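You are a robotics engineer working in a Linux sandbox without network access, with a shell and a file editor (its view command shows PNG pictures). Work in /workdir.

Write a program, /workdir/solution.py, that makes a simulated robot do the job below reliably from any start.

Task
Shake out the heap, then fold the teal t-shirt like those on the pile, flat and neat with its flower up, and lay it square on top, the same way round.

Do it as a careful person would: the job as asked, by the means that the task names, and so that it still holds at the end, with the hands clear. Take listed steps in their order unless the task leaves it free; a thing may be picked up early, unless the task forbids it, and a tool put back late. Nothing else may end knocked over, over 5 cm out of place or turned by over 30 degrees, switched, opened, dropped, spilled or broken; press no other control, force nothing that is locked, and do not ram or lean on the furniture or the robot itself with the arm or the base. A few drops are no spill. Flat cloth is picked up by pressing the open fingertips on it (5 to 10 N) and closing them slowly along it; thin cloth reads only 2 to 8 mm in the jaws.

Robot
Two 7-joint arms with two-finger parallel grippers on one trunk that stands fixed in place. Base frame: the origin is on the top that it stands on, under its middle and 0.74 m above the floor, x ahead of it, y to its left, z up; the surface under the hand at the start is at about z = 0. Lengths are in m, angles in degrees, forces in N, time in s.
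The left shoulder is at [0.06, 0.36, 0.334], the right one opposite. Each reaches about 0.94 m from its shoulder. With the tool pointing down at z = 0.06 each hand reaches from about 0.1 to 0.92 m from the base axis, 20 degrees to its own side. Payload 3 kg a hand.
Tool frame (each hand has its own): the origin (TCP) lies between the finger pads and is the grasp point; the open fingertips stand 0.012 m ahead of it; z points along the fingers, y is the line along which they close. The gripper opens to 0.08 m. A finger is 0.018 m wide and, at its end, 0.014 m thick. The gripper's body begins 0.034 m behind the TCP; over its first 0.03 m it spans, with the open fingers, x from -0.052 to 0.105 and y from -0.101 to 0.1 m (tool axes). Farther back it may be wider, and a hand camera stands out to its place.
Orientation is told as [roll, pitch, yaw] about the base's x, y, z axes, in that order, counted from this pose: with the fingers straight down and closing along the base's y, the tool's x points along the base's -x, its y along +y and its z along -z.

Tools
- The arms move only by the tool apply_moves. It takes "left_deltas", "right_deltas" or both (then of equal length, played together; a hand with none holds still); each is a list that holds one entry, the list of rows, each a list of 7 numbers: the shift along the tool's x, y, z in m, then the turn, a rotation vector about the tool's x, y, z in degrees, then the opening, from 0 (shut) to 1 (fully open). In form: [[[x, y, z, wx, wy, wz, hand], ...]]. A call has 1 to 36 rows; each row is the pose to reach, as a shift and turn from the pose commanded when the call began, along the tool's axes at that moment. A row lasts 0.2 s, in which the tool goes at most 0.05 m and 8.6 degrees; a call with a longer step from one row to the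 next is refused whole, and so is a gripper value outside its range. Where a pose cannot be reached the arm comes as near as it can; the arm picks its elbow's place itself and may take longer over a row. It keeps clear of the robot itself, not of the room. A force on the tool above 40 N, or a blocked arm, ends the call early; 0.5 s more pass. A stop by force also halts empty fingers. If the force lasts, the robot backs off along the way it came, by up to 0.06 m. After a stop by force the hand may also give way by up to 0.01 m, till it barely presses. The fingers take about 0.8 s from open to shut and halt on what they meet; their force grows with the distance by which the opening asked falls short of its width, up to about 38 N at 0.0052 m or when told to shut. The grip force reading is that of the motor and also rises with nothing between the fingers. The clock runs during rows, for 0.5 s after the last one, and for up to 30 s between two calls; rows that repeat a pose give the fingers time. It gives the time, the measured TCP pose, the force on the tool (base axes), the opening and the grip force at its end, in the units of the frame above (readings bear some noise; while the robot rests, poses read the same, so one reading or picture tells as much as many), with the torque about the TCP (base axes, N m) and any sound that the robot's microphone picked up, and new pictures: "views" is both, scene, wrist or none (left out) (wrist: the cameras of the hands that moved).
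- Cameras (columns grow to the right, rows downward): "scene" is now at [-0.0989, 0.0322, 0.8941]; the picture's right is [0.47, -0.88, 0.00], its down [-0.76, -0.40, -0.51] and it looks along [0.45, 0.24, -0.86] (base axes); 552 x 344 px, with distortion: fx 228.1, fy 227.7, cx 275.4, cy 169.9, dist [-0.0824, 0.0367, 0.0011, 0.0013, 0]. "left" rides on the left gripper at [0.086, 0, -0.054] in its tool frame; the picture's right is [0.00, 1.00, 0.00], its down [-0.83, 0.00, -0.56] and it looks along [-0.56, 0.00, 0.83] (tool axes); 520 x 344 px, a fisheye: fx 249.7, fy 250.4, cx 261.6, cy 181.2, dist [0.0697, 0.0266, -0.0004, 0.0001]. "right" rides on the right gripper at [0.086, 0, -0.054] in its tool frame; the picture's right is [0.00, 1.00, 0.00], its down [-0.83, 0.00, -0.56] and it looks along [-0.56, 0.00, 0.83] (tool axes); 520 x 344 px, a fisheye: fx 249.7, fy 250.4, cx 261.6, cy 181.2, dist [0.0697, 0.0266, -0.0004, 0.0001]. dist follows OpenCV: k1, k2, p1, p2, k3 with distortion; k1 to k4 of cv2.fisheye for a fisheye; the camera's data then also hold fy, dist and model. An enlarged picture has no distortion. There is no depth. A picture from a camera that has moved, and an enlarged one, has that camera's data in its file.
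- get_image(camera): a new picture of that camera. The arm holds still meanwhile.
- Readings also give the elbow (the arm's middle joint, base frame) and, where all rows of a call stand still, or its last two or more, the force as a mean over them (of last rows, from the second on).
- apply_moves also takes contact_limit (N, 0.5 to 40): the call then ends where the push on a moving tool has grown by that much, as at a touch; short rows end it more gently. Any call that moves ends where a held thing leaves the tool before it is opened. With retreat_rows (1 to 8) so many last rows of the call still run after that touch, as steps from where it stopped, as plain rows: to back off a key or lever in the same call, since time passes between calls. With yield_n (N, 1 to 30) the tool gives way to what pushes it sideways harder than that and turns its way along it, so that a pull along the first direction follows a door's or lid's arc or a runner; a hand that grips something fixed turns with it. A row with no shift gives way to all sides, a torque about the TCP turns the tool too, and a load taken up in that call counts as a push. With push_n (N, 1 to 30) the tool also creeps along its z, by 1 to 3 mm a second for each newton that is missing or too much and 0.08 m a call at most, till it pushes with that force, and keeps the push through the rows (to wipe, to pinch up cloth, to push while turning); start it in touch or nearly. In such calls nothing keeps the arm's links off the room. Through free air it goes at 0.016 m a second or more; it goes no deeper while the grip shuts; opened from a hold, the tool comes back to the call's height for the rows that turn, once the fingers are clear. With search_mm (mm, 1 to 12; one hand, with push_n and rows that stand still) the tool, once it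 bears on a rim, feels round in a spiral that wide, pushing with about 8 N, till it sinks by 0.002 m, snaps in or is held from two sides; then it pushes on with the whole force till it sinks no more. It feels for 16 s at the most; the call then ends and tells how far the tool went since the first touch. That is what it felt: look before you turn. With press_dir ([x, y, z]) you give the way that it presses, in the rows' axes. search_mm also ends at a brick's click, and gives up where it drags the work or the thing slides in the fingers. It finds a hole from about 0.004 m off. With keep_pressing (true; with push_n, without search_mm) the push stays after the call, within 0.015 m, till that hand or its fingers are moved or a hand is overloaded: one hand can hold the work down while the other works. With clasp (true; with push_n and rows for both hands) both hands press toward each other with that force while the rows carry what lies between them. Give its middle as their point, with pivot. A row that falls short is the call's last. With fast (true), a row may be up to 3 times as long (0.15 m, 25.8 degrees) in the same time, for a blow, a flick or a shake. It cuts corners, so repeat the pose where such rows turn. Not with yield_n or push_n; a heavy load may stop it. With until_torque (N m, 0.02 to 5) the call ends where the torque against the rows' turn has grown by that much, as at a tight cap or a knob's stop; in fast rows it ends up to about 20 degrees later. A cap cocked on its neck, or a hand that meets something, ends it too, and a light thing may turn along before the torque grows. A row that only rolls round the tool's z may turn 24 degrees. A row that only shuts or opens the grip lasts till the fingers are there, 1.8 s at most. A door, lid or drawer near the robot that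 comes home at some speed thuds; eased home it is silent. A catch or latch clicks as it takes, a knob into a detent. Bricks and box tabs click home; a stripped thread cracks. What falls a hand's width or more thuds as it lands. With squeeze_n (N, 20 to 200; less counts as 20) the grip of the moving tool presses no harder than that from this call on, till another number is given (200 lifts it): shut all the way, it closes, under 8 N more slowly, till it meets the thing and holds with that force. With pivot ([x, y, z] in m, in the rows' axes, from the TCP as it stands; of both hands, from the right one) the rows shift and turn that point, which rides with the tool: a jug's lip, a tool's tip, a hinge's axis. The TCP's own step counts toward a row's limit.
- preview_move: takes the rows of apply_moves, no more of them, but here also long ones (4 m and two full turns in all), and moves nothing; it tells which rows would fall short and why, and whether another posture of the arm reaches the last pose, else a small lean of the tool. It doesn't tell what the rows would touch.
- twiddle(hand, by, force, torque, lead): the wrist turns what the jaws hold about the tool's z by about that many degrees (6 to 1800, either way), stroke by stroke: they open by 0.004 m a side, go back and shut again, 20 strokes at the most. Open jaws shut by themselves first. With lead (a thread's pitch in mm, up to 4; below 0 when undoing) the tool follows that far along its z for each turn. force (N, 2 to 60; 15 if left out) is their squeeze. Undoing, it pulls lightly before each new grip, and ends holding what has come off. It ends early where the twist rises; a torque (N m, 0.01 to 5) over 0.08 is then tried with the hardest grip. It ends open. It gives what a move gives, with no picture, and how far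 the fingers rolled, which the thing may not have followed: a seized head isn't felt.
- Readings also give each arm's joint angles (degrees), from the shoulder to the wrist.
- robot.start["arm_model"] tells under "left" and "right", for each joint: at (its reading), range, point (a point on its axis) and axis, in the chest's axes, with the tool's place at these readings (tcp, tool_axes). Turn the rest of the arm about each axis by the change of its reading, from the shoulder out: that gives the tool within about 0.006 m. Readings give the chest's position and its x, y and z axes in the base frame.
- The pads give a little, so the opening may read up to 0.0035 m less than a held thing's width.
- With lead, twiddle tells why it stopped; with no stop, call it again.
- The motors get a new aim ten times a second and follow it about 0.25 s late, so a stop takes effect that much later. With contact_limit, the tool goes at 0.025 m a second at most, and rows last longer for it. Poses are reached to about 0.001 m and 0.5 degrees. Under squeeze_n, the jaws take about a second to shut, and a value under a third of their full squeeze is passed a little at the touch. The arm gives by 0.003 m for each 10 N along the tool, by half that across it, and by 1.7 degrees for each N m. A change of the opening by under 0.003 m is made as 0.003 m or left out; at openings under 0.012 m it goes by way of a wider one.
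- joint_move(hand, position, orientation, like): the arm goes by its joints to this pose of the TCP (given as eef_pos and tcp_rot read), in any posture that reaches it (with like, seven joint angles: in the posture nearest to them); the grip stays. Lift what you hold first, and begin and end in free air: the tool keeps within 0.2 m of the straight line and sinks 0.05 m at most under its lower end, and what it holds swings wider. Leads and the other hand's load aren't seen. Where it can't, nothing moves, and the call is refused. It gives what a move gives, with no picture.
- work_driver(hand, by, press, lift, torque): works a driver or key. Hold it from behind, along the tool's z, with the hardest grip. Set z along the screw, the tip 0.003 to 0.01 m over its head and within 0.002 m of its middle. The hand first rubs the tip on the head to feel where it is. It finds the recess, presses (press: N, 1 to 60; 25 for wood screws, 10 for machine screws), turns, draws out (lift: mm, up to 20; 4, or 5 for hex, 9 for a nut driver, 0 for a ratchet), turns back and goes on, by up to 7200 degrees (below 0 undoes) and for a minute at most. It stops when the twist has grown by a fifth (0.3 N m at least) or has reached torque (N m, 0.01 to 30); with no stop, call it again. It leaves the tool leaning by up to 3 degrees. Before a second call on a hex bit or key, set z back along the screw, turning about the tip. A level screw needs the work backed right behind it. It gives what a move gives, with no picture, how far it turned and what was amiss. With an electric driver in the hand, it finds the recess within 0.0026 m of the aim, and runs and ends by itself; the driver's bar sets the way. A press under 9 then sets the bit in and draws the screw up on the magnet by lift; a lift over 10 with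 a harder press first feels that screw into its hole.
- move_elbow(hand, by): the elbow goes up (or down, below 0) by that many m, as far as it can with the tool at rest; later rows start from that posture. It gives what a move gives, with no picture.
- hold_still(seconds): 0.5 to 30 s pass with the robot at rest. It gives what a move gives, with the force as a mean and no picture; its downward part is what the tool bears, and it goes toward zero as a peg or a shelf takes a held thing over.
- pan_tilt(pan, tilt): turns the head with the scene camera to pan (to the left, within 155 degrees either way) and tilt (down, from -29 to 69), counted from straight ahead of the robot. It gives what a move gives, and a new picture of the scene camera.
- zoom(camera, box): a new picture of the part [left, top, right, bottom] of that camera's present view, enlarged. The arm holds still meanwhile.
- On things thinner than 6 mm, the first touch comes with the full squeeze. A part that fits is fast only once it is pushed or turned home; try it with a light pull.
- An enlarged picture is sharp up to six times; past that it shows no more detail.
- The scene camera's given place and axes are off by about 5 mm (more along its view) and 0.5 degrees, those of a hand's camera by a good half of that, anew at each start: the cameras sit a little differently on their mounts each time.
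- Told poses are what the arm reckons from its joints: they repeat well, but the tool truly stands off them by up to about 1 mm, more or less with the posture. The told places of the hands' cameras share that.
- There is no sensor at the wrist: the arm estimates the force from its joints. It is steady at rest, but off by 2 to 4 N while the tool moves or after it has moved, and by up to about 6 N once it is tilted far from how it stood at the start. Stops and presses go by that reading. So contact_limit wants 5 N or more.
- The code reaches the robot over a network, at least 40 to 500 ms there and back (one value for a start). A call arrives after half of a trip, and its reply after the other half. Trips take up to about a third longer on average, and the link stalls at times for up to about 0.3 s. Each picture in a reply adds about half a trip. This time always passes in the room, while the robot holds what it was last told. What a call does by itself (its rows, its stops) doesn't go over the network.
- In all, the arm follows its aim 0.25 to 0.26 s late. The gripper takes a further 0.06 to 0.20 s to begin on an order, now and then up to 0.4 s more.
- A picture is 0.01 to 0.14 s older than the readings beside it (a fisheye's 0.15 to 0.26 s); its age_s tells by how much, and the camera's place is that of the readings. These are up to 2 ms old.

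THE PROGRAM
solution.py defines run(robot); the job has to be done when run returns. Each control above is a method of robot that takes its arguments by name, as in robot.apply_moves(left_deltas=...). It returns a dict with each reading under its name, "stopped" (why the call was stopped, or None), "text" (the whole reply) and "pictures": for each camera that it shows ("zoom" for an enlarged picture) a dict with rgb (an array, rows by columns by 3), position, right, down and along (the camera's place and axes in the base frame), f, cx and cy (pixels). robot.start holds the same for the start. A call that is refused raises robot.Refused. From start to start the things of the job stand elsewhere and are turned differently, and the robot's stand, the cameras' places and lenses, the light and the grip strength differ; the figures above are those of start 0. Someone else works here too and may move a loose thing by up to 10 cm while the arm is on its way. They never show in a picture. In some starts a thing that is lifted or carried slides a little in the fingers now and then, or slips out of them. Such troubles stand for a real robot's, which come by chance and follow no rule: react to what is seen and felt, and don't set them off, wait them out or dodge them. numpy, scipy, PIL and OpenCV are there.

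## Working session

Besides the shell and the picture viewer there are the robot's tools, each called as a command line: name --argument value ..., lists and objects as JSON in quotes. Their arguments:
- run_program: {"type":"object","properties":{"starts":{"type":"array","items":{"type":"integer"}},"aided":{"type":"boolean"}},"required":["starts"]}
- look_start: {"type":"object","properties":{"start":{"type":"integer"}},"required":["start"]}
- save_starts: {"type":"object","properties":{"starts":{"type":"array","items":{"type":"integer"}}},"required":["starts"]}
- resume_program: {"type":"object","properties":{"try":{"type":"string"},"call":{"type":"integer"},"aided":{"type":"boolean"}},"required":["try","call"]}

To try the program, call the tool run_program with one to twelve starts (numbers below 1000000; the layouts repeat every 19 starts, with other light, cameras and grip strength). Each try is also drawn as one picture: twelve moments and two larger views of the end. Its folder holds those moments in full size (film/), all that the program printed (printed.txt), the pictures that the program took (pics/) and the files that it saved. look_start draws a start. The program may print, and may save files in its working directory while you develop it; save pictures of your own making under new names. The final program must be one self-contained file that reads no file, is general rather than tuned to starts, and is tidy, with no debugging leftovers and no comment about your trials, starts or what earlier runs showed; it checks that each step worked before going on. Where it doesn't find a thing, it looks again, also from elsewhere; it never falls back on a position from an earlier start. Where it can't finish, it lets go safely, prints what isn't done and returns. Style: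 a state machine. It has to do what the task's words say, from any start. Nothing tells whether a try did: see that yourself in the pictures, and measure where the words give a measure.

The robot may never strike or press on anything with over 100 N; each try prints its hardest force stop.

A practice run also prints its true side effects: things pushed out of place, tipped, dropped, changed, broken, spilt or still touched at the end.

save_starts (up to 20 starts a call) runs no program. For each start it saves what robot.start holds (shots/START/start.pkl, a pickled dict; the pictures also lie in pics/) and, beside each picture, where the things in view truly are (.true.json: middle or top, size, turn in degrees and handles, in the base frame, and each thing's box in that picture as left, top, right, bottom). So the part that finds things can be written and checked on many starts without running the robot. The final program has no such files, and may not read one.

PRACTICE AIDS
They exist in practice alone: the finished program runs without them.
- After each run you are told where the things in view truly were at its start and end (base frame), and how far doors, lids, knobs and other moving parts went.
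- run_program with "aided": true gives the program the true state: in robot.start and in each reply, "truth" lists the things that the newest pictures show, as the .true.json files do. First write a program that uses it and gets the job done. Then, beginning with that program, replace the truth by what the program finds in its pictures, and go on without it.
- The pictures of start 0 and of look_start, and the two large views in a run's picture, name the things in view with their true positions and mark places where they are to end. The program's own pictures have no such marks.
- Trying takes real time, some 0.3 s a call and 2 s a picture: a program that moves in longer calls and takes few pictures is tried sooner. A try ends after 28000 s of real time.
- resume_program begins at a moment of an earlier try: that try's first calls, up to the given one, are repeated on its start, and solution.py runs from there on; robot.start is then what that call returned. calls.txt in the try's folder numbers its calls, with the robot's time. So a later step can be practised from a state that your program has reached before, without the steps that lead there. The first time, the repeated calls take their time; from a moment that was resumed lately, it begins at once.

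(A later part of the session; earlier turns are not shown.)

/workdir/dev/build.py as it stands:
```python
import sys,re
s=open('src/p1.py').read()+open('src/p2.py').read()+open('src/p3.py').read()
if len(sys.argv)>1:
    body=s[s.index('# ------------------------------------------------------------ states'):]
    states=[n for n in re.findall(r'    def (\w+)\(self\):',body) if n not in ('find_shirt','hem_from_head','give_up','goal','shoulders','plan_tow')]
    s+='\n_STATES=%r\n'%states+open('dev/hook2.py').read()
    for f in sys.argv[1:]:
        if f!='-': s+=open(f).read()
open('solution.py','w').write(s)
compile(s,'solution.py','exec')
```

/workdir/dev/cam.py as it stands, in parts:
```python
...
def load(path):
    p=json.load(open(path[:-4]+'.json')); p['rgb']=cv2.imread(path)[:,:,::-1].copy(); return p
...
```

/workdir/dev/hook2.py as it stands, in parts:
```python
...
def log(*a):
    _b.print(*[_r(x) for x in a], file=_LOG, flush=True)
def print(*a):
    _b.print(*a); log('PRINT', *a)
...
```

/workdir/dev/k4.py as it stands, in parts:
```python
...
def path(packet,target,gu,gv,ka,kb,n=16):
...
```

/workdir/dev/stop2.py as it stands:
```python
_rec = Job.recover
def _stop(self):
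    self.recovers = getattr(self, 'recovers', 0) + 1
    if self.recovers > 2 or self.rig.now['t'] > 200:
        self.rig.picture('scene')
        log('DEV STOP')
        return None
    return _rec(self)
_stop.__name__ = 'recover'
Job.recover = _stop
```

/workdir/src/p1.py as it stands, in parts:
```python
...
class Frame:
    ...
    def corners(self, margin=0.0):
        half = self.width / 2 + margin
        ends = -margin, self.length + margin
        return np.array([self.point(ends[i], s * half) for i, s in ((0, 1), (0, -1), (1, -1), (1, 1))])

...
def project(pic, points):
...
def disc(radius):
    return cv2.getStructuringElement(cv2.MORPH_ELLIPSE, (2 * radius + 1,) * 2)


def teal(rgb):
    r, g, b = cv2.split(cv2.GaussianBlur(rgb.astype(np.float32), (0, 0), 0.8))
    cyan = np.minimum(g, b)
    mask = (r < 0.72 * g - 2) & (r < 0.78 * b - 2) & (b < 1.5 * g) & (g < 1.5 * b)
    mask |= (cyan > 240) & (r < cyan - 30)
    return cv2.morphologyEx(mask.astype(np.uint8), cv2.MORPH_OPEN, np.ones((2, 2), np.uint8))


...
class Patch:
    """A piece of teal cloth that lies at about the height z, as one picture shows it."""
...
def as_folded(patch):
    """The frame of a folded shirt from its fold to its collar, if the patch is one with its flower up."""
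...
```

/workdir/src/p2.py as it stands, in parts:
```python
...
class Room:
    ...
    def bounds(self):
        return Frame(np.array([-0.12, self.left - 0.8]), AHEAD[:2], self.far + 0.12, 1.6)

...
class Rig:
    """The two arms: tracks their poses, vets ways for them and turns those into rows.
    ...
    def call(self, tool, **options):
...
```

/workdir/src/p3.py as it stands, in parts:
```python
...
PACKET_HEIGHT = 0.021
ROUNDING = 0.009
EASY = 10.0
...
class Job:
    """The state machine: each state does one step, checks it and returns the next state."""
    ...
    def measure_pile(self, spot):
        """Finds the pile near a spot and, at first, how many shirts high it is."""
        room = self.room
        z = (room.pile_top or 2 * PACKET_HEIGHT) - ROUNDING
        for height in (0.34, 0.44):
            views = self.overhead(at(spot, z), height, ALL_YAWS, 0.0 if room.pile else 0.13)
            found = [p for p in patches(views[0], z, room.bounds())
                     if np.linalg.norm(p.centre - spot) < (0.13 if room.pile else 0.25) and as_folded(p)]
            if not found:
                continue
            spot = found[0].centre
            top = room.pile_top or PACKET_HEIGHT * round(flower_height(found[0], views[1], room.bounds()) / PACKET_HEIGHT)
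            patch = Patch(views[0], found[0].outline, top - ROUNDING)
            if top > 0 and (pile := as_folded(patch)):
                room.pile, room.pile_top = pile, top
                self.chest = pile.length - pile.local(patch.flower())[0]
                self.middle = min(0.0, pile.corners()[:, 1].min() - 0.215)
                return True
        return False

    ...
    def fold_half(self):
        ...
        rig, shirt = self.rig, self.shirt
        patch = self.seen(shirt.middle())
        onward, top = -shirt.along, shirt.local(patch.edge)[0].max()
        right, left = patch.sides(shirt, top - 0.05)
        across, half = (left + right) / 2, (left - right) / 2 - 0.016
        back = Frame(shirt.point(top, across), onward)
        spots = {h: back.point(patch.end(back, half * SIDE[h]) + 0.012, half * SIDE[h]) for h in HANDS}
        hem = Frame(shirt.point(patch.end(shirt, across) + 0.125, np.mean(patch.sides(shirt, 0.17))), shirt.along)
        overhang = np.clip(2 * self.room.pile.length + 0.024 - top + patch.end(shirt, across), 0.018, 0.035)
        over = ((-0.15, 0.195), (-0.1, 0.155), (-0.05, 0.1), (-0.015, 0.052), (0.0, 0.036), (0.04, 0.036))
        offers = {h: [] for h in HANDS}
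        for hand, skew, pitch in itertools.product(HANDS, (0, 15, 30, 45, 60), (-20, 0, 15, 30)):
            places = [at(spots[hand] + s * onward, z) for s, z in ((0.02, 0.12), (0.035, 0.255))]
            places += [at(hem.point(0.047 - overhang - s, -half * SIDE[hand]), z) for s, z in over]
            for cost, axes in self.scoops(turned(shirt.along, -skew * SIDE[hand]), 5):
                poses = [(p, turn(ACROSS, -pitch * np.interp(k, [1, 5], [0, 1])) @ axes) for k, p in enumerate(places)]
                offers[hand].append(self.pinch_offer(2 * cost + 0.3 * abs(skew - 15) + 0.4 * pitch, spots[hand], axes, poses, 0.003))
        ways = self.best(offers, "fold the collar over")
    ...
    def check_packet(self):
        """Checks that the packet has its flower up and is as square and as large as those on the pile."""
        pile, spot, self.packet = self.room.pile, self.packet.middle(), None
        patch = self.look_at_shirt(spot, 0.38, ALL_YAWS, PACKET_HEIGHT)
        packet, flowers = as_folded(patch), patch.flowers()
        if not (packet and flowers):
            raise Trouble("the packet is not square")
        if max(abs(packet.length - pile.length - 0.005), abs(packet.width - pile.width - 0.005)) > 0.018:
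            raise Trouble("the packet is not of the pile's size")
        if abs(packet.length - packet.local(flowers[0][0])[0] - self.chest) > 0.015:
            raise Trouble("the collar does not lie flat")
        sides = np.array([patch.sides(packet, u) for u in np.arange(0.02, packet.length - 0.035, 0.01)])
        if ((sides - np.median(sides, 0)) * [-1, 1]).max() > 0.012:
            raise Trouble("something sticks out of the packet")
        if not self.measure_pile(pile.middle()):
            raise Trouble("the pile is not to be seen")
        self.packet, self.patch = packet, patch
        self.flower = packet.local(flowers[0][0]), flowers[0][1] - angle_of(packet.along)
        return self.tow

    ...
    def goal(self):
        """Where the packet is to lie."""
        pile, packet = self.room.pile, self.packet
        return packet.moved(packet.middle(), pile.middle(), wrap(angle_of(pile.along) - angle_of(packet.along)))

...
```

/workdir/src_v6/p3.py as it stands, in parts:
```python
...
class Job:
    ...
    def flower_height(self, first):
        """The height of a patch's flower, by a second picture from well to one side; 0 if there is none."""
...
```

run_program --starts '[42,45,49,53,38,44,50,46,48,54,55,43]' --aided true

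```text
start 42: the program ran to its end; ended at 22 s after 15 calls; force stops 0; side effects: none; picture: runs/032_start42/film.png
truly, at the start (base frame, m): teal t-shirt middle [0.109, 0.113, 0.035], its own corners (two of the hem, then the upper outer ends) [[0.116, 0.157, 0.001], [0.136, 0.107, 0.002], [0.119, -0.003, 0.001], [0.051, 0.153, 0.001]], the middle of its top edge [0.108, 0.083, 0.056], 18% lying open; purple cloth middle [0.418, 0.683, 0.016], its own corners [[0.383, 0.795, 0.001], [0.329, 0.661, 0.013], [0.391, 0.526, 0.022], [0.528, 0.707, 0.001]], 37% lying open; folded teal t-shirt middle [0.12, 0.566, 0.031], turned -100.0 degrees
truly, at the end (base frame, m): teal t-shirt middle [0.109, 0.113, 0.035], its own corners (two of the hem, then the upper outer ends) [[0.116, 0.157, 0.001], [0.136, 0.107, 0.002], [0.119, -0.003, 0.001], [0.051, 0.153, 0.001]], the middle of its top edge [0.108, 0.083, 0.056], 18% lying open
The shirt lies folded on the pile.

start 45: the program ran to its end; ended at 15 s after 9 calls; force stops 0; side effects: none; picture: runs/032_start45/film.png
truly, at the start (base frame, m): teal t-shirt middle [0.212, -0.191, 0.032], its own corners (two of the hem, then the upper outer ends) [[0.133, -0.195, 0.001], [0.205, -0.186, 0.001], [0.262, -0.289, 0.001], [0.157, -0.114, 0.001]], the middle of its top edge [0.296, -0.213, 0.005], 20% lying open
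truly, at the end (base frame, m): teal t-shirt middle [0.212, -0.191, 0.032], its own corners (two of the hem, then the upper outer ends) [[0.133, -0.195, 0.001], [0.205, -0.186, 0.001], [0.262, -0.289, 0.001], [0.157, -0.114, 0.001]], the middle of its top edge [0.296, -0.213, 0.005], 20% lying open; purple cloth middle [0.517, 0.384, 0.016], its own corners [[0.483, 0.496, 0.001], [0.429, 0.361, 0.013], [0.491, 0.226, 0.022], [0.628, 0.407, 0.001]], 37% lying open; folded teal t-shirt middle [0.212, 0.151, 0.031], turned -72.0 degrees; folded teal t-shirt middle [0.221, 0.161, 0.01], turned -75.0 degrees
The shirt lies folded on the pile.

start 49: the program ran to its end; ended at 17 s after 10 calls; force stops 0; side effects: none; picture: runs/032_start49/film.png
truly, at the start (base frame, m): teal t-shirt middle [0.212, 0.109, 0.032], its own corners (two of the hem, then the upper outer ends) [[0.133, 0.105, 0.001], [0.205, 0.114, 0.001], [0.261, 0.011, 0.001], [0.157, 0.186, 0.001]], the middle of its top edge [0.296, 0.087, 0.005], 20% lying open; folded teal t-shirt middle [0.248, 0.52, 0.031], turned -97.0 degrees; folded teal t-shirt middle [0.258, 0.516, 0.01], turned -99.0 degrees; purple cloth middle [0.517, 0.684, 0.016], its own corners [[0.483, 0.796, 0.001], [0.429, 0.661, 0.013], [0.491, 0.526, 0.022], [0.628, 0.707, 0.001]], 37% lying open
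truly, at the end (base frame, m): teal t-shirt middle [0.212, 0.109, 0.032], its own corners (two of the hem, then the upper outer ends) [[0.133, 0.105, 0.001], [0.205, 0.114, 0.001], [0.261, 0.011, 0.001], [0.157, 0.186, 0.001]], the middle of its top edge [0.296, 0.087, 0.005], 20% lying open; folded teal t-shirt middle [0.248, 0.52, 0.031], turned -97.0 degrees; folded teal t-shirt middle [0.258, 0.516, 0.01], turned -99.0 degrees
The shirt lies folded on the pile.

start 53: the program ran to its end; ended at 20 s after 14 calls; force stops 0; side effects: none; picture: runs/032_start53/film.png
truly, at the start (base frame, m): teal t-shirt middle [0.106, 0.091, 0.032], its own corners (two of the hem, then the upper outer ends) [[0.185, 0.095, 0.001], [0.113, 0.086, 0.001], [0.057, 0.189, 0.001], [0.161, 0.014, 0.001]], the middle of its top edge [0.022, 0.113, 0.005], 21% lying open; purple cloth middle [0.418, 0.683, 0.016], its own corners [[0.383, 0.795, 0.001], [0.329, 0.661, 0.013], [0.391, 0.526, 0.022], [0.528, 0.707, 0.001]], 37% lying open
truly, at the end (base frame, m): teal t-shirt middle [0.106, 0.091, 0.032], its own corners (two of the hem, then the upper outer ends) [[0.185, 0.095, 0.001], [0.113, 0.086, 0.001], [0.057, 0.189, 0.001], [0.161, 0.014, 0.001]], the middle of its top edge [0.022, 0.113, 0.005], 21% lying open
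The shirt lies folded on the pile.

start 38: the program ran to its end; ended at 14 s after 9 calls; force stops 0; side effects: none; picture: runs/032_start38/film.png
truly, at the start (base frame, m): teal t-shirt middle [0.209, 0.113, 0.035], its own corners (two of the hem, then the upper outer ends) [[0.216, 0.157, 0.001], [0.236, 0.107, 0.002], [0.219, -0.002, 0.001], [0.151, 0.153, 0.001]], the middle of its top edge [0.208, 0.084, 0.056], 18% lying open; purple cloth middle [0.517, 0.684, 0.016], its own corners [[0.483, 0.796, 0.001], [0.429, 0.661, 0.013], [0.491, 0.526, 0.022], [0.628, 0.707, 0.001]], 37% lying open; window handle middle [0.779, -0.093, 0.587], turned to 0.0 degrees (shut 0.0, open 90.0); folded teal t-shirt middle [0.163, 0.562, 0.031], turned -107.0 degrees; folded teal t-shirt middle [0.172, 0.563, 0.01], turned -110.0 degrees
truly, at the end (base frame, m): teal t-shirt middle [0.209, 0.113, 0.035], its own corners (two of the hem, then the upper outer ends) [[0.216, 0.157, 0.001], [0.236, 0.107, 0.002], [0.219, -0.002, 0.001], [0.151, 0.153, 0.001]], the middle of its top edge [0.208, 0.084, 0.056], 18% lying open
truly, parts that move: window handle turns from 0 (shut) to 90 (open) degrees: 0 at the start, 0 to 0 on the way, 0 at the end
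The shirt lies folded on the pile.

start 44: the program ran to its end; ended at 18 s after 9 calls; force stops 0; side effects: none; picture: runs/032_start44/film.png
truly, at the start (base frame, m): teal t-shirt middle [0.212, -0.191, 0.032], its own corners (two of the hem, then the upper outer ends) [[0.133, -0.195, 0.001], [0.205, -0.186, 0.001], [0.261, -0.289, 0.001], [0.157, -0.114, 0.001]], the middle of its top edge [0.296, -0.213, 0.005], 20% lying open
truly, at the end (base frame, m): teal t-shirt middle [0.212, -0.191, 0.032], its own corners (two of the hem, then the upper outer ends) [[0.133, -0.195, 0.001], [0.205, -0.186, 0.001], [0.261, -0.289, 0.001], [0.157, -0.114, 0.001]], the middle of its top edge [0.296, -0.213, 0.005], 20% lying open; purple cloth middle [0.518, 0.383, 0.016], its own corners [[0.483, 0.495, 0.001], [0.429, 0.361, 0.013], [0.491, 0.226, 0.022], [0.628, 0.407, 0.001]], 37% lying open; folded teal t-shirt middle [0.205, 0.169, 0.031], turned -98.0 degrees; folded teal t-shirt middle [0.215, 0.165, 0.01], turned -101.0 degrees
The shirt lies folded on the pile.

start 50: the program ran to its end; ended at 15 s after 9 calls; force stops 0; side effects: none; picture: runs/032_start50/film.png
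truly, at the start (base frame, m): teal t-shirt middle [0.209, -0.187, 0.035], its own corners (two of the hem, then the upper outer ends) [[0.216, -0.143, 0.001], [0.236, -0.193, 0.002], [0.219, -0.302, 0.001], [0.151, -0.147, 0.001]], the middle of its top edge [0.208, -0.216, 0.056], 18% lying open; folded teal t-shirt middle [0.246, 0.17, 0.031], turned -84.0 degrees
truly, at the end (base frame, m): teal t-shirt middle [0.209, -0.187, 0.035], its own corners (two of the hem, then the upper outer ends) [[0.216, -0.143, 0.001], [0.236, -0.193, 0.002], [0.219, -0.302, 0.001], [0.151, -0.147, 0.001]], the middle of its top edge [0.208, -0.216, 0.056], 18% lying open; purple cloth middle [0.517, 0.384, 0.016], its own corners [[0.483, 0.496, 0.001], [0.429, 0.361, 0.013], [0.491, 0.226, 0.022], [0.628, 0.407, 0.001]], 37% lying open; folded teal t-shirt middle [0.246, 0.17, 0.031], turned -84.0 degrees; folded teal t-shirt middle [0.258, 0.178, 0.01], turned -86.0 degrees; window handle middle [0.779, -0.393, 0.587], turned to 0.0 degrees (shut 0.0, open 90.0)
truly, parts that move: window handle turns from 0 (shut) to 90 (open) degrees: 0 at the start, 0 to 0 on the way, 0 at the end
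The shirt lies folded on the pile.

start 46: the program ran to its end; ended at 15 s after 10 calls; force stops 0; side effects: none; picture: runs/032_start46/film.png
truly, at the start (base frame, m): teal t-shirt middle [0.106, 0.091, 0.032], its own corners (two of the hem, then the upper outer ends) [[0.185, 0.095, 0.001], [0.113, 0.086, 0.001], [0.057, 0.189, 0.001], [0.161, 0.014, 0.001]], the middle of its top edge [0.022, 0.113, 0.005], 21% lying open; purple cloth middle [0.417, 0.684, 0.016], its own corners [[0.383, 0.796, 0.001], [0.329, 0.661, 0.013], [0.391, 0.526, 0.022], [0.528, 0.707, 0.001]], 37% lying open; folded teal t-shirt middle [0.181, 0.567, 0.031], turned -86.0 degrees; folded teal t-shirt middle [0.193, 0.573, 0.01], turned -89.0 degrees
truly, at the end (base frame, m): teal t-shirt middle [0.106, 0.091, 0.032], its own corners (two of the hem, then the upper outer ends) [[0.185, 0.095, 0.001], [0.113, 0.086, 0.001], [0.057, 0.189, 0.001], [0.161, 0.014, 0.001]], the middle of its top edge [0.022, 0.113, 0.005], 21% lying open
The shirt lies folded on the pile.

start 48: the program ran to its end; ended at 18 s after 10 calls; force stops 0; side effects: none; picture: runs/032_start48/film.png
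truly, at the start (base frame, m): teal t-shirt middle [0.209, -0.187, 0.035], its own corners (two of the hem, then the upper outer ends) [[0.216, -0.143, 0.001], [0.236, -0.193, 0.002], [0.219, -0.302, 0.001], [0.151, -0.147, 0.001]], the middle of its top edge [0.208, -0.216, 0.056], 18% lying open
truly, at the end (base frame, m): teal t-shirt middle [0.209, -0.187, 0.035], its own corners (two of the hem, then the upper outer ends) [[0.216, -0.143, 0.001], [0.236, -0.193, 0.002], [0.219, -0.302, 0.001], [0.151, -0.147, 0.001]], the middle of its top edge [0.208, -0.216, 0.056], 18% lying open; purple cloth middle [0.517, 0.384, 0.016], its own corners [[0.483, 0.496, 0.001], [0.429, 0.361, 0.013], [0.491, 0.226, 0.022], [0.628, 0.407, 0.001]], 37% lying open; folded teal t-shirt middle [0.223, 0.153, 0.031], turned -111.0 degrees; folded teal t-shirt middle [0.233, 0.157, 0.01], turned -114.0 degrees
The shirt lies folded on the pile.

start 54: the program ran to its end; ended at 16 s after 9 calls; force stops 0; side effects: none; picture: runs/032_start54/film.png
truly, at the start (base frame, m): teal t-shirt middle [0.212, -0.191, 0.032], its own corners (two of the hem, then the upper outer ends) [[0.133, -0.195, 0.001], [0.205, -0.186, 0.001], [0.262, -0.289, 0.001], [0.157, -0.114, 0.001]], the middle of its top edge [0.296, -0.213, 0.005], 20% lying open
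truly, at the end (base frame, m): teal t-shirt middle [0.212, -0.191, 0.032], its own corners (two of the hem, then the upper outer ends) [[0.133, -0.195, 0.001], [0.205, -0.186, 0.001], [0.262, -0.289, 0.001], [0.157, -0.114, 0.001]], the middle of its top edge [0.296, -0.213, 0.005], 20% lying open; purple cloth middle [0.517, 0.384, 0.016], its own corners [[0.483, 0.496, 0.001], [0.429, 0.361, 0.013], [0.491, 0.226, 0.022], [0.628, 0.407, 0.001]], 37% lying open; folded teal t-shirt middle [0.233, 0.139, 0.031], turned -97.0 degrees; folded teal t-shirt middle [0.243, 0.136, 0.01], turned -99.0 degrees
The shirt lies folded on the pile.

start 55: the program ran to its end; ended at 11 s after 8 calls; force stops 0; side effects: none; picture: runs/032_start55/film.png
truly, at the start (base frame, m): teal t-shirt middle [0.112, 0.109, 0.032], its own corners (two of the hem, then the upper outer ends) [[0.033, 0.105, 0.001], [0.105, 0.114, 0.001], [0.161, 0.011, 0.001], [0.057, 0.186, 0.001]], the middle of its top edge [0.196, 0.087, 0.005], 20% lying open; window handle middle [0.679, -0.093, 0.587], turned to 0.0 degrees (shut 0.0, open 90.0); purple cloth middle [0.417, 0.684, 0.016], its own corners [[0.383, 0.796, 0.001], [0.329, 0.661, 0.013], [0.391, 0.526, 0.022], [0.528, 0.707, 0.001]], 37% lying open; folded teal t-shirt middle [0.16, 0.569, 0.031], turned -98.0 degrees; folded teal t-shirt middle [0.17, 0.565, 0.01], turned -100.0 degrees
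truly, at the end (base frame, m): teal t-shirt middle [0.112, 0.109, 0.032], its own corners (two of the hem, then the upper outer ends) [[0.033, 0.105, 0.001], [0.105, 0.114, 0.001], [0.161, 0.011, 0.001], [0.057, 0.186, 0.001]], the middle of its top edge [0.196, 0.087, 0.005], 20% lying open; window handle middle [0.679, -0.093, 0.587], turned to 0.0 degrees (shut 0.0, open 90.0)
truly, parts that move: window handle turns from 0 (shut) to 90 (open) degrees: 0 at the start, 0 to 0 on the way, 0 at the end
The shirt lies folded on the pile.

start 43: the program ran to its end; ended at 15 s after 8 calls; force stops 0; side effects: none; picture: runs/032_start43/film.png
truly, at the start (base frame, m): teal t-shirt middle [0.209, 0.087, 0.035], its own corners (two of the hem, then the upper outer ends) [[0.202, 0.043, 0.001], [0.182, 0.093, 0.002], [0.199, 0.203, 0.001], [0.267, 0.047, 0.001]], the middle of its top edge [0.21, 0.117, 0.056], 18% lying open; purple cloth middle [0.517, 0.684, 0.016], its own corners [[0.483, 0.796, 0.001], [0.429, 0.661, 0.013], [0.491, 0.526, 0.022], [0.628, 0.707, 0.001]], 37% lying open; folded teal t-shirt middle [0.259, 0.552, 0.031], turned -75.0 degrees; folded teal t-shirt middle [0.268, 0.564, 0.01], turned -77.0 degrees
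truly, at the end (base frame, m): teal t-shirt middle [0.209, 0.087, 0.035], its own corners (two of the hem, then the upper outer ends) [[0.202, 0.043, 0.001], [0.182, 0.093, 0.002], [0.199, 0.203, 0.001], [0.267, 0.047, 0.001]], the middle of its top edge [0.21, 0.117, 0.056], 18% lying open; folded teal t-shirt middle [0.259, 0.552, 0.031], turned -75.0 degrees; folded teal t-shirt middle [0.268, 0.564, 0.01], turned -77.0 degrees
The shirt lies folded on the pile.
```

```bash
cd /workdir; for d in runs/032_*; do echo $d; grep -E "PILE|flower_height|PRINT s|table_edges" $d/log.txt | cut -c1-150; done
```

```text
runs/032_start38
   table_edges [0.75, 0.845]
   table_edges [0.75, 0.845]
   flower_height 0.035
PILE [0.164, 0.563] -15.305 0.221 0.179 0.042 0.154 far 0.75 0.845
runs/032_start42
   table_edges [0.65, 0.865]
   table_edges [0.655, 0.865]
   flower_height 0.042
PILE [0.118, 0.567] -8.335 0.229 0.185 0.042 0.163 far 0.655 0.865
runs/032_start43
   table_edges [0.74, 0.84]
   table_edges [0.74, 0.855]
   flower_height 0.03
PILE [0.261, 0.558] 16.701 0.231 0.19 0.021 0.16 far 0.74 0.855
runs/032_start44
   table_edges [0.74, 0.565]
   table_edges [0.765, 0.565]
   flower_height 0.035
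PILE [0.207, 0.17] -7.416 0.217 0.179 0.042 0.151 far 0.765 0.565
runs/032_start45
   table_edges [0.75, 0.535]
   table_edges [0.745, 0.525]
   flower_height 0.028
PILE [0.211, 0.152] 18.917 0.229 0.187 0.021 0.16 far 0.745 0.525
runs/032_start46
   table_edges [0.635, 0.84]
   table_edges [0.64, 0.85]
   flower_height 0.03
PILE [0.18, 0.572] 3.512 0.228 0.189 0.021 0.159 far 0.64 0.85
runs/032_start48
   table_edges [0.74, 0.535]
   table_edges [0.735, 0.535]
   flower_height 0.03
PILE [0.221, 0.153] -19.851 0.229 0.188 0.021 0.159 far 0.735 0.535
runs/032_start49
   table_edges [0.745, 0.855]
   table_edges [0.75, 0.86]
   flower_height 0.029
PILE [0.248, 0.519] -5.981 0.227 0.187 0.021 0.157 far 0.75 0.86
runs/032_start50
   table_edges [0.725, 0.545]
   table_edges [0.73, 0.55]
   flower_height 0.032
PILE [0.245, 0.171] 7.035 0.218 0.179 0.042 0.152 far 0.73 0.55
runs/032_start53
   table_edges [0.655, 0.84]
   table_edges [0.65, 0.845]
   flower_height 0.03
PILE [0.107, 0.577] -32.458 0.231 0.189 0.021 0.164 far 0.65 0.845
runs/032_start54
   table_edges [0.755, 0.545]
   table_edges [0.75, 0.545]
   flower_height 0.027
PILE [0.234, 0.145] -5.585 0.228 0.188 0.021 0.158 far 0.75 0.545
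runs/032_start55
   table_edges [0.64, 0.835]
   table_edges [0.64, 0.845]
   flower_height 0.03
PILE [0.16, 0.573] -6.746 0.231 0.189 0.021 0.162 far 0.64 0.845
```

```bash
cd /workdir; cat > /tmp/t.py <<'E'
import sys,glob,json
sys.path.insert(0,'dev')
from cam import load
exec(open('src/p1.py').read())
for d in sorted(glob.glob('runs/032_*')):
    fs=sorted(f for f in glob.glob(d+'/pics/*.png') if 'scene' not in f and '000_' not in f)[-2:]
    P=[load(f) for f in fs]
    for p in P:
        for k in ('position','right','down','along'): p[k]=np.array(p[k])
    c=(P[0]['position']+P[1]['position'])/2; c=c-P[0]['along']*0
    g=np.stack(np.meshgrid(np.arange(-.3,.3,.002),np.arange(-.3,.3,.002),indexing='ij'),-1)+c[:2]
    def top(p,z):
        px=project(p,np.insert(g,2,z,axis=-1)).astype(np.float32)
        im=cv2.remap(p['rgb'].astype(np.float32),px[...,0],px[...,1],cv2.INTER_LINEAR); ok=cv2.erode((im.sum(-1)>0).astype(np.uint8),disc(8))>0
        return im,ok
    res={}
    for name in ('wood','teal'):
        sc=[]; zs=np.arange(-0.03,0.07,0.001)
        im,ok=top(P[0],0.0 if name=='wood' else 0.035); im2,ok2=top(P[1],0.0 if name=='wood' else 0.035)
        f=(lambda im:(im[...,0]>1.15*im[...,2])&(im[...,0]>im[...,1])) if name=='wood' else (lambda im: cv2.morphologyEx(teal(im.astype(np.uint8)),cv2.MORPH_CLOSE,disc(12))>0)
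        m=cv2.erode((f(im)&f(im2)&ok&ok2).astype(np.uint8),disc(9))>0
        for z in zs:
            a,b=[np.log(top(p,z)[0][...,0]+5) for p in P]; a,b=[cv2.GaussianBlur(x,(0,0),.8)-cv2.GaussianBlur(x,(0,0),3) for x in (a,b)]
            sc.append(np.corrcoef(a[m],b[m])[0,1])
        res[name]=(round(zs[np.argmax(sc)],3),round(max(sc),2))
    print(d,res,(P[1]['position']-P[0]['position']).round(3),P[0]['position'].round(3),[p.get('age_s') for p in P])
E
python3 /tmp/t.py
```

```text
runs/032_start38 {'wood': (np.float64(0.004), np.float64(0.78)), 'teal': (np.float64(0.037), np.float64(0.98))} [0.001 0.13  0.   ] [0.2   0.551 0.372] [0.194, 0.193]
runs/032_start42 {'wood': (np.float64(0.003), np.float64(0.92)), 'teal': (np.float64(0.043), np.float64(0.9))} [0.113 0.066 0.   ] [0.2   0.55  0.472] [0.233, 0.223]
runs/032_start43 {'wood': (np.float64(0.009), np.float64(0.9)), 'teal': (np.float64(0.032), np.float64(0.97))} [-0.     0.129  0.   ] [0.199 0.55  0.373] [0.201, 0.185]
runs/032_start44 {'wood': (np.float64(-0.004), np.float64(0.81)), 'teal': (np.float64(0.036), np.float64(0.87))} [-0.064 -0.113  0.   ] [0.199 0.185 0.373] [0.252, 0.234]
runs/032_start45 {'wood': (np.float64(-0.009), np.float64(0.8)), 'teal': (np.float64(0.03), np.float64(0.79))} [-0.065 -0.112 -0.   ] [0.208 0.144 0.374] [0.226, 0.219]
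runs/032_start46 {'wood': (np.float64(0.002), np.float64(0.76)), 'teal': (np.float64(0.032), np.float64(0.98))} [-0.    0.13  0.  ] [0.199 0.55  0.373] [0.187, 0.196]
runs/032_start48 {'wood': (np.float64(-0.009), np.float64(0.7)), 'teal': (np.float64(0.031), np.float64(0.8))} [-0.065 -0.112 -0.001] [0.204 0.151 0.373] [0.225, 0.223]
runs/032_start49 {'wood': (np.float64(-0.01), np.float64(0.63)), 'teal': (np.float64(0.03), np.float64(0.98))} [-0.001  0.131  0.   ] [0.199 0.549 0.373] [0.217, 0.201]
runs/032_start50 {'wood': (np.float64(-0.002), np.float64(0.82)), 'teal': (np.float64(0.034), np.float64(0.83))} [-0.064 -0.113  0.   ] [0.228 0.175 0.375] [0.219, 0.212]
runs/032_start53 {'wood': (np.float64(-0.003), np.float64(0.69)), 'teal': (np.float64(0.031), np.float64(0.99))} [0.113 0.065 0.   ] [0.2   0.55  0.472] [0.183, 0.177]
runs/032_start54 {'wood': (np.float64(0.0), np.float64(0.71)), 'teal': (np.float64(0.028), np.float64(0.69))} [ 0.    -0.13   0.001] [0.215 0.135 0.373] [0.242, 0.229]
runs/032_start55 {'wood': (np.float64(0.009), np.float64(0.81)), 'teal': (np.float64(0.031), np.float64(0.97))} [ 0.001  0.13  -0.   ] [0.199 0.549 0.373] [0.218, 0.233]
```

```bash
cd /workdir; for r in 031_start40 031_start47; do grep TRUE runs/$r/log.txt | tail -4 | cut -c1-500; done; python3 - <<'E'
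import json
for t in json.load(open('shots/0/pics/000_scene.true.json'))['things']: print(t)
E
```

```text
#100 TRUE {"corners":[[0.383,0.069,0.015],[0.391,-0.106,0.016],[0.595,-0.088,0.012],[0.585,0.069,0.017]],"top_z":0.042,"own_corners":[[0.571,0.019,0.015],[0.552,-0.021,0.01],[0.512,-0.017,0.005],[0.447,0.067,0.015]],"lies_open":0.26,"neck":[0.587,0.001,0.003]}
#103 TRUE {"corners":[[0.383,0.069,0.015],[0.391,-0.106,0.016],[0.595,-0.088,0.012],[0.585,0.069,0.017]],"top_z":0.042,"own_corners":[[0.571,0.019,0.015],[0.552,-0.021,0.01],[0.512,-0.017,0.005],[0.447,0.067,0.015]],"lies_open":0.26,"neck":[0.587,0.001,0.003]}
#114 TRUE {"corners":[[0.12,0.566,0.064],[0.157,0.393,0.044],[0.347,0.441,0.07],[0.308,0.602,0.049]],"top_z":0.076,"own_corners":[[0.321,0.533,0.058],[0.306,0.491,0.052],[0.267,0.495,0.047],[0.186,0.57,0.049]],"lies_open":0.26,"neck":[0.324,0.531,0.062]}
#116 TRUE {"corners":[[0.12,0.566,0.064],[0.157,0.393,0.044],[0.347,0.441,0.07],[0.308,0.602,0.049]],"top_z":0.076,"own_corners":[[0.321,0.533,0.058],[0.306,0.491,0.052],[0.267,0.495,0.047],[0.186,0.57,0.049]],"lies_open":0.26,"neck":[0.324,0.531,0.062]}
#151 TRUE {"corners":[[0.39,-0.023,0.01],[0.401,-0.211,0.018],[0.604,-0.199,0.013],[0.599,-0.04,0.015]],"top_z":0.038,"own_corners":[[0.571,-0.087,0.009],[0.554,-0.173,0.007],[0.496,-0.131,0.005],[0.526,-0.072,0.011]],"lies_open":0.27,"neck":[0.606,-0.12,0.002]}
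#154 TRUE {"corners":[[0.39,-0.023,0.01],[0.401,-0.211,0.018],[0.604,-0.199,0.013],[0.599,-0.04,0.015]],"top_z":0.038,"own_corners":[[0.571,-0.087,0.009],[0.554,-0.173,0.007],[0.496,-0.131,0.005],[0.526,-0.072,0.011]],"lies_open":0.27,"neck":[0.606,-0.12,0.002]}
#164 TRUE {"corners":[[0.103,0.13,0.051],[0.287,0.062,0.04],[0.348,0.231,0.05],[0.16,0.302,0.058]],"top_z":0.072,"own_corners":[[0.305,0.183,0.051],[0.253,0.096,0.029],[0.222,0.162,0.047],[0.268,0.214,0.052]],"lies_open":0.27,"neck":[0.323,0.143,0.04]}
#166 TRUE {"corners":[[0.103,0.13,0.051],[0.287,0.062,0.04],[0.348,0.231,0.05],[0.16,0.302,0.058]],"top_z":0.072,"own_corners":[[0.305,0.183,0.051],[0.253,0.096,0.029],[0.222,0.162,0.047],[0.268,0.214,0.052]],"lies_open":0.27,"neck":[0.323,0.143,0.04]}
{'name': 'teal t-shirt', 'centre': [0.209, 0.113, 0.035], 'corners': [[0.105, 0.122, 0.007], [0.215, -0.006, 0.011], [0.315, 0.085, 0.002], [0.21, 0.206, 0.007]], 'top_z': 0.117, 'own_corners': [[0.216, 0.157, 0.001], [0.236, 0.107, 0.002], [0.219, -0.002, 0.001], [0.151, 0.153, 0.001]], 'lies_open': 0.18, 'neck': [0.208, 0.084, 0.056], 'box': [270, 194, 324, 238]}
{'name': 'folded teal t-shirt', 'centre': [0.163, 0.562, 0.031], 'size': [0.189, 0.229, 0.021], 'yaw': -107.0, 'tilt': 0, 'foot_top_z': [0.021, 0.042], 'box': [189, 153, 213, 162]}
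{'name': 'folded teal t-shirt', 'centre': [0.172, 0.563, 0.01], 'size': [0.189, 0.229, 0.021], 'yaw': -110.0, 'tilt': 0, 'foot_top_z': [-0.002, 0.022]}
{'name': 'purple cloth', 'centre': [0.517, 0.684, 0.016], 'corners': [[0.429, 0.661, 0.013], [0.491, 0.526, 0.022], [0.648, 0.703, 0.001], [0.483, 0.796, 0.001]], 'top_z': 0.06, 'own_corners': [[0.483, 0.796, 0.001], [0.429, 0.661, 0.013], [0.491, 0.526, 0.022], [0.628, 0.707, 0.001]], 'lies_open': 0.37, 'box': [200, 102, 248, 130]}
{'name': 'window handle', 'centre': [0.779, -0.093, 0.587], 'handles': [[0.771, -0.094, 0.548]], 'moves': 'turns', 'axis': [-1.0, 0.0, 0.0], 'pivot': [0.813, -0.094, 0.628], 'now': 0.0, 'shut_open': [0.0, 90.0], 'box': [438, -6, 475, 43]}
```

```bash
cd /workdir; for r in runs/031_*; do echo $r; grep -E "as_folded|as_body|STATE (check_packet|tow|check_stack)" $r/log.txt | cut -c1-160 | tail -9; done; for r in 031_start40 031_start47; do ls runs/$r/pics | grep png | tail -9 | tr '\n' ' '; done
```

```text
runs/031_start40
   as_folded ['Frame([0.12, 0.509] 6deg 0.215x0.177)', [0.186, 0.516], 46.704, 0.035]
   as_folded ['Frame([0.12, 0.509] 6deg 0.215x0.177)', [0.186, 0.516], 46.704, 0.035]
   as_body Frame([0.674, -0.009] 179deg 0.424x0.311) flower 0.0 area 0.133
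STATE check_packet after call 98 wall 1237
   as_folded ['Frame([0.386, -0.018] 4deg 0.212x0.189)', [0.457, -0.008], 43.151, 0.035]
   as_folded ['Frame([0.121, 0.505] 7deg 0.216x0.177)', [0.185, 0.515], 46.346, 0.035]
   as_folded ['Frame([0.121, 0.505] 7deg 0.216x0.177)', [0.185, 0.515], 46.346, 0.035]
STATE tow after call 104 wall 1254
STATE check_stack after call 112 wall 1438
runs/031_start42
   as_folded [None, None, 0.0, 0.022]
   as_folded [None, None, 0.0, 0.022]
   as_folded [None, None, 0.0, 0.03]
   as_folded ['Frame([0.005, 0.586] -9deg 0.228x0.186)', [0.07, 0.577], 44.024, 0.038]
   as_folded ['Frame([-0.014, 0.59] -9deg 0.250x0.203)', [0.058, 0.579], 52.846, 0.046]
   as_folded [None, None, 0.0, 0.022]
   as_folded [None, None, 0.0, 0.022]
   as_folded [None, None, 0.0, 0.022]
   as_folded [None, None, 0.0, 0.022]
runs/031_start44
   as_folded [None, None, 0.545, 0.025]
   as_folded ['Frame([0.096, 0.199] -8deg 0.209x0.173)', [0.164, 0.195], 42.52, 0.033]
   as_folded ['Frame([0.106, 0.188] -7deg 0.210x0.175)', [0.178, 0.186], 43.086, 0.033]
   as_folded [None, None, 0.366, 0.025]
   as_folded [None, None, 0.545, 0.025]
   as_folded ['Frame([0.099, 0.184] -8deg 0.217x0.179)', [0.164, 0.175], 48.997, 0.036]
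   as_folded ['Frame([0.099, 0.184] -8deg 0.217x0.179)', [0.164, 0.175], 48.997, 0.036]
   as_body Frame([0.702, -0.144] -180deg 0.432x0.312) flower 52.817 area 0.132
   as_body Frame([0.693, -0.144] -179deg 0.428x0.312) flower 0.0 area 0.14
runs/031_start45
   as_folded ['Frame([0.105, 0.106] 18deg 0.210x0.172)', [0.174, 0.13], 43.552, 0.033]
   as_folded [None, None, 0.666, 0.024]
   as_folded [None, None, 0.497, 0.025]
   as_folded ['Frame([0.108, 0.117] 19deg 0.215x0.177)', [0.169, 0.139], 45.834, 0.035]
   as_folded ['Frame([0.102, 0.115] 19deg 0.229x0.187)', [0.167, 0.139], 51.658, 0.039]
   as_body Frame([0.687, -0.181] -178deg 0.429x0.310) flower 49.903 area 0.132
   as_body Frame([0.694, -0.182] -179deg 0.422x0.305) flower 0.0 area 0.128
STATE check_packet after call 134 wall 1752
   as_folded ['Frame([0.421, -0.174] 1deg 0.224x0.238)', [0.506, -0.191], 34.08, 0.046]
runs/031_start47
   as_folded ['Frame([0.147, 0.23] -16deg 0.217x0.180)', [0.21, 0.213], 44.813, 0.036]
   as_body Frame([0.672, -0.128] -178deg 0.429x0.310) flower 46.315 area 0.132
   as_body Frame([0.663, -0.125] -180deg 0.426x0.306) flower 0.0 area 0.13
STATE check_packet after call 149 wall 1852
   as_folded ['Frame([0.394, -0.115] 3deg 0.218x0.190)', [0.473, -0.115], 43.673, 0.036]
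   as_folded ['Frame([0.147, 0.232] -16deg 0.218x0.181)', [0.209, 0.213], 44.133, 0.036]
   as_folded ['Frame([0.147, 0.232] -16deg 0.218x0.181)', [0.209, 0.213], 44.133, 0.036]
STATE tow after call 155 wall 1872
STATE check_stack after call 162 wall 1985
runs/031_start49
   as_folded [None, None, 0.0, 0.017]
   as_folded [None, None, 0.0, 0.026]
   as_folded [None, None, 0.107, 0.026]
   as_folded ['Frame([0.138, 0.532] -6deg 0.214x0.176)', [0.204, 0.525], 42.635, 0.035]
   as_folded ['Frame([0.135, 0.531] -6deg 0.227x0.187)', [0.204, 0.523], 48.073, 0.039]
   as_body Frame([0.691, -0.016] 177deg 0.431x0.314) flower 45.166 area 0.133
   as_body Frame([0.685, -0.008] 179deg 0.428x0.311) flower 0.0 area 0.132
STATE check_packet after call 126 wall 1733
   as_folded ['Frame([0.405, 0.012] 2deg 0.216x0.232)', [0.475, 0.0], 38.227, 0.043]
086_left.png 099_right.png 112_right.png 118_left.png 118_right.png 126_right.png 129_left.png 142_left.png 144_scene.png 148_right.png 163_right.png 173_right.png 178_left.png 178_right.png 185_right.png 188_right.png 200_right.png 202_scene.png 
```

```bash
cd /workdir; python3 - <<'E'
s=open('src/p3.py').read()
s=s.replace("ROUNDING = 0.009","ROUNDING = 0.014")
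a=s.index("            top = room.pile_top or PACKET_HEIGHT * round("); b=s.index("                room.pile, room.pile_top = pile, top")
s=s[:a]+'''            top = room.pile_top or PACKET_HEIGHT * max(2, round(flower_height(found[0], views[1], room.bounds()) / PACKET_HEIGHT + 0.3))
            patch = Patch(views[0], found[0].outline, top - ROUNDING)
            if pile := as_folded(patch):
'''+s[b:]
s=s.replace("            spot = found[0].centre\n            top =","            top =")
s=s.replace("0.018, 0.035)\n        over","0.02, 0.038)\n        over")
s=s.replace("abs(packet.length - pile.length - 0.005), abs(packet.width - pile.width - 0.005)) > 0.018","abs(packet.length - pile.length - 0.002), abs(packet.width - pile.width - 0.004)) > 0.018")
open('src/p3.py','w').write(s)
E
cat >> dev/trace.py <<'E'
import sys as _sys
_play = Rig.play
def _play2(self, paths, **o):
    if _sys._getframe(2).f_code.co_name == 'tow' and _sys._getframe(1).f_code.co_name == 'move':
        n = len(next(iter(paths.values())))
        k = -(-n // 4)
        for i in range(0, n, k):
            _play(self, {h: p[i:i + k] for h, p in paths.items()}, views='both', **o)
            log('   PILE', [(t['centre'], t['yaw']) for t in self.now.get('truth') or [] if 'yaw' in t])
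    else:
        _play(self, paths, **o)
Rig.play = _play2
_cs = Job.check_stack
def _cs2(self):
    g = self.goal(); log('   goal', g, g.corners())
    try:
        return _cs(self)
    finally:
        r = self.rig.call('get_image', camera='scene')
        log('   PILE', [(t['centre'], t['yaw']) for t in r.get('truth') or [] if 'yaw' in t])
_cs2.__name__ = 'check_stack'
Job.check_stack = _cs2
E
grep -n -A22 "def measure_pile" src/p3.py; python3 dev/mock.py N 4 7 15| cut -c1-200; python3 dev/build.py dev/stop2.py dev/trace.py
```

```text
300:    def measure_pile(self, spot):
301-        """Finds the pile near a spot and, at first, how many shirts high it is."""
302-        room = self.room
303-        z = (room.pile_top or 2 * PACKET_HEIGHT) - ROUNDING
304-        for height in (0.34, 0.44):
305-            views = self.overhead(at(spot, z), height, ALL_YAWS, 0.0 if room.pile else 0.13)
306-            found = [p for p in patches(views[0], z, room.bounds())
307-                     if np.linalg.norm(p.centre - spot) < (0.13 if room.pile else 0.25) and as_folded(p)]
308-            if not found:
309-                continue
310-            top = room.pile_top or PACKET_HEIGHT * max(2, round(flower_height(found[0], views[1], room.bounds()) / PACKET_HEIGHT + 0.3))
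311-            patch = Patch(views[0], found[0].outline, top - ROUNDING)
312-            if pile := as_folded(patch):
313-                room.pile, room.pile_top = pile, top
314-                self.chest = pile.length - pile.local(patch.flower())[0]
315-                self.middle = min(0.0, pile.corners()[:, 1].min() - 0.215)
316-                return True
317-        return False
318-
319-    def find_shirt(self):
320-        """Where to take hold of the loose shirt, and the height of what it lies on."""
321-        room = self.room
322-        for pan, tilt in ((0, 62), (45, 58), (-40, 62)):
   release tow [('left', [0.039, 0.661, 0.074], 15, 46)]
4 N  3 3 ok t=213 calls=113 middle=0.00 top=0.042 {'arms': (0.02, 'fold_side'), 'wall': (0.017, 'fold_half'), 'q6': (6.884, 'fold_side'), 'gnd': (0.017, 'fold_side'), 'own': (0.056, 'fold_side')}
   release tow [('left', [0.085, 0.189, 0.074], -58, 36)]
7 N  3 8 ok t=224 calls=120 middle=-0.19 top=0.042 {'arms': (0.024, 'fold_side'), 'wall': (0.016, 'survey'), 'q6': (4.865, 'fold_side'), 'gnd': (0.011, 'fold_half'), 'own': (0.045, 'fold_side')}
   release tow [('left', [0.045, 0.652, 0.074], 19, 46)]
15 N  3 6 ok t=217 calls=116 middle=0.00 top=0.042 {'arms': (0.032, 'fold_half'), 'wall': (0.015, 'fold_half'), 'q6': (7.614, 'spread_by_hem'), 'gnd': (0.017, 'fold_side'), 'own': (0.071, 'spread_by_c
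```

run_program --starts '[53,42,38,44,45,50]' --aided true

```text
start 53: the program ran to its end; ended at 255 s after 124 calls; force stops 0; side effects: none; picture: runs/033_start53/film.png
truly, at the start (base frame, m): teal t-shirt middle [0.106, 0.091, 0.032], its own corners (two of the hem, then the upper outer ends) [[0.185, 0.095, 0.001], [0.113, 0.086, 0.001], [0.057, 0.189, 0.001], [0.161, 0.014, 0.001]], the middle of its top edge [0.022, 0.113, 0.005], 21% lying open; purple cloth middle [0.418, 0.683, 0.016], its own corners [[0.383, 0.795, 0.001], [0.329, 0.661, 0.013], [0.391, 0.526, 0.022], [0.528, 0.707, 0.001]], 37% lying open
truly, at the end (base frame, m): teal t-shirt middle [0.093, 0.577, 0.056], its own corners (two of the hem, then the upper outer ends) [[0.176, 0.565, 0.05], [0.133, 0.493, 0.054], [0.1, 0.539, 0.061], [0.113, 0.592, 0.05]], the middle of its top edge [0.177, 0.545, 0.055], 24% lying open; window handle middle [0.679, -0.094, 0.587], turned to 0.0 degrees (shut 0.0, open 90.0)
truly, parts that move: window handle turns from 0 (shut) to 90 (open) degrees: 0 at the start, 0 to 0 on the way, 0 at the end
check_stack: the packet does not lie square on the pile
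The shirt lies folded on the pile.

start 42: the program ran to its end; ended at 229 s after 109 calls; force stops 0; side effects: none; picture: runs/033_start42/film.png
truly, at the start (base frame, m): teal t-shirt middle [0.109, 0.113, 0.035], its own corners (two of the hem, then the upper outer ends) [[0.116, 0.157, 0.001], [0.136, 0.107, 0.002], [0.119, -0.003, 0.001], [0.051, 0.153, 0.001]], the middle of its top edge [0.108, 0.083, 0.056], 18% lying open; purple cloth middle [0.418, 0.683, 0.016], its own corners [[0.383, 0.795, 0.001], [0.329, 0.661, 0.013], [0.391, 0.526, 0.022], [0.528, 0.707, 0.001]], 37% lying open; folded teal t-shirt middle [0.12, 0.566, 0.031], turned -100.0 degrees
truly, at the end (base frame, m): teal t-shirt middle [0.412, 0.002, 0.014], its own corners (two of the hem, then the upper outer ends) [[0.499, 0.033, 0.01], [0.495, -0.036, 0.012], [0.428, -0.048, 0.016], [0.424, 0.062, 0.009]], the middle of its top edge [0.53, -0.001, 0.002], 28% lying open; window handle middle [0.679, -0.094, 0.587], turned to 0.0 degrees (shut 0.0, open 90.0)
truly, parts that move: window handle turns from 0 (shut) to 90 (open) degrees: 0 at the start, 0 to 0 on the way, 0 at the end
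check_packet: the collar does not lie flat
The shirt lies folded on the pile.

start 38: the program ran to its end; ended at 222 s after 101 calls; force stops 0; side effects: none; picture: runs/033_start38/film.png
truly, at the start (base frame, m): teal t-shirt middle [0.209, 0.113, 0.035], its own corners (two of the hem, then the upper outer ends) [[0.216, 0.157, 0.001], [0.236, 0.107, 0.002], [0.219, -0.002, 0.001], [0.151, 0.153, 0.001]], the middle of its top edge [0.208, 0.084, 0.056], 18% lying open; purple cloth middle [0.517, 0.684, 0.016], its own corners [[0.483, 0.796, 0.001], [0.429, 0.661, 0.013], [0.491, 0.526, 0.022], [0.628, 0.707, 0.001]], 37% lying open; window handle middle [0.779, -0.093, 0.587], turned to 0.0 degrees (shut 0.0, open 90.0); folded teal t-shirt middle [0.163, 0.562, 0.031], turned -107.0 degrees; folded teal t-shirt middle [0.172, 0.563, 0.01], turned -110.0 degrees
truly, at the end (base frame, m): teal t-shirt middle [0.492, -0.01, 0.015], its own corners (two of the hem, then the upper outer ends) [[0.584, 0.02, 0.013], [0.576, -0.073, 0.005], [0.526, -0.015, 0.005], [0.436, 0.084, 0.021]], the middle of its top edge [0.608, 0.004, 0.002], 27% lying open
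truly, parts that move: window handle turns from 0 (shut) to 90 (open) degrees: 0 at the start, 0 to 0 on the way, 0 at the end
check_packet: the packet is not square
The shirt lies folded on the pile.

start 44: the program ran to its end; ended at 225 s after 94 calls; force stops 1, the hardest at 40 N; side effects: none; picture: runs/033_start44/film.png
truly, at the start (base frame, m): teal t-shirt middle [0.212, -0.191, 0.032], its own corners (two of the hem, then the upper outer ends) [[0.133, -0.195, 0.001], [0.205, -0.186, 0.001], [0.261, -0.289, 0.001], [0.157, -0.114, 0.001]], the middle of its top edge [0.296, -0.213, 0.005], 20% lying open
truly, at the end (base frame, m): teal t-shirt middle [0.346, -0.204, 0.007], its own corners (two of the hem, then the upper outer ends) [[0.529, -0.395, 0.002], [0.569, -0.072, 0.003], [0.251, 0.035, 0.016], [0.274, -0.401, 0.013]], the middle of its top edge [0.335, -0.188, 0.006], 73% lying open; purple cloth middle [0.518, 0.383, 0.016], its own corners [[0.483, 0.495, 0.001], [0.429, 0.361, 0.013], [0.491, 0.226, 0.022], [0.628, 0.407, 0.001]], 37% lying open; folded teal t-shirt middle [0.205, 0.169, 0.031], turned -98.0 degrees; folded teal t-shirt middle [0.215, 0.165, 0.01], turned -101.0 degrees
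truly, parts that move: window handle turns from 0 (shut) to 90 (open) degrees: 0 at the start, 0 to 0 on the way, 0 at the end
spread_by_sleeves: a move was stopped (stopped in row 10 (left hand): the force on the tool passed its limit at 40 N (the readings are from after the stop); the commanded pose is now the measured one)
spread_by_sleeves: a move was stopped (stopped in row 7 (left hand): the arm was blocked; the commanded pose is now the measured one)
The shirt lies folded on the pile.

start 45: the program ran to its end; ended at 321 s after 134 calls; force stops 0; side effects: none; picture: runs/033_start45/film.png
truly, at the start (base frame, m): teal t-shirt middle [0.212, -0.191, 0.032], its own corners (two of the hem, then the upper outer ends) [[0.133, -0.195, 0.001], [0.205, -0.186, 0.001], [0.262, -0.289, 0.001], [0.157, -0.114, 0.001]], the middle of its top edge [0.296, -0.213, 0.005], 20% lying open
truly, at the end (base frame, m): teal t-shirt middle [0.537, -0.169, 0.013], its own corners (two of the hem, then the upper outer ends) [[0.604, -0.109, 0.009], [0.595, -0.215, 0.013], [0.573, -0.172, 0.005], [0.567, -0.139, 0.021]], the middle of its top edge [0.659, -0.191, 0.002], 33% lying open; purple cloth middle [0.517, 0.384, 0.016], its own corners [[0.483, 0.496, 0.001], [0.429, 0.361, 0.013], [0.491, 0.226, 0.022], [0.628, 0.407, 0.001]], 37% lying open; folded teal t-shirt middle [0.212, 0.151, 0.031], turned -72.0 degrees; folded teal t-shirt middle [0.221, 0.161, 0.01], turned -75.0 degrees
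truly, parts that move: window handle turns from 0 (shut) to 90 (open) degrees: 0 at the start, 0 to 0 on the way, 0 at the end
check_packet: the packet is not of the pile's size
The shirt lies folded on the pile.

start 50: the program ran to its end; ended at 382 s after 155 calls; force stops 0; side effects: none; picture: runs/033_start50/film.png
truly, at the start (base frame, m): teal t-shirt middle [0.209, -0.187, 0.035], its own corners (two of the hem, then the upper outer ends) [[0.216, -0.143, 0.001], [0.236, -0.193, 0.002], [0.219, -0.302, 0.001], [0.151, -0.147, 0.001]], the middle of its top edge [0.208, -0.216, 0.056], 18% lying open; folded teal t-shirt middle [0.246, 0.17, 0.031], turned -84.0 degrees
truly, at the end (base frame, m): teal t-shirt middle [0.231, 0.186, 0.054], its own corners (two of the hem, then the upper outer ends) [[0.309, 0.245, 0.052], [0.316, 0.132, 0.053], [0.291, 0.151, 0.053], [0.226, 0.267, 0.058]], the middle of its top edge [0.34, 0.215, 0.043], 29% lying open; purple cloth middle [0.517, 0.384, 0.016], its own corners [[0.483, 0.496, 0.001], [0.429, 0.361, 0.013], [0.491, 0.226, 0.022], [0.628, 0.407, 0.001]], 37% lying open; folded teal t-shirt middle [0.237, 0.177, 0.031], turned -81.0 degrees; folded teal t-shirt middle [0.256, 0.18, 0.01], turned -86.0 degrees; window handle middle [0.779, -0.393, 0.587], turned to 0.0 degrees (shut 0.0, open 90.0)
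truly, parts that move: window handle turns from 0 (shut) to 90 (open) degrees: 0 at the start, 0 to 0 on the way, 0 at the end
check_stack: the packet sticks out beyond the pile
The shirt lies folded on the pile.
```

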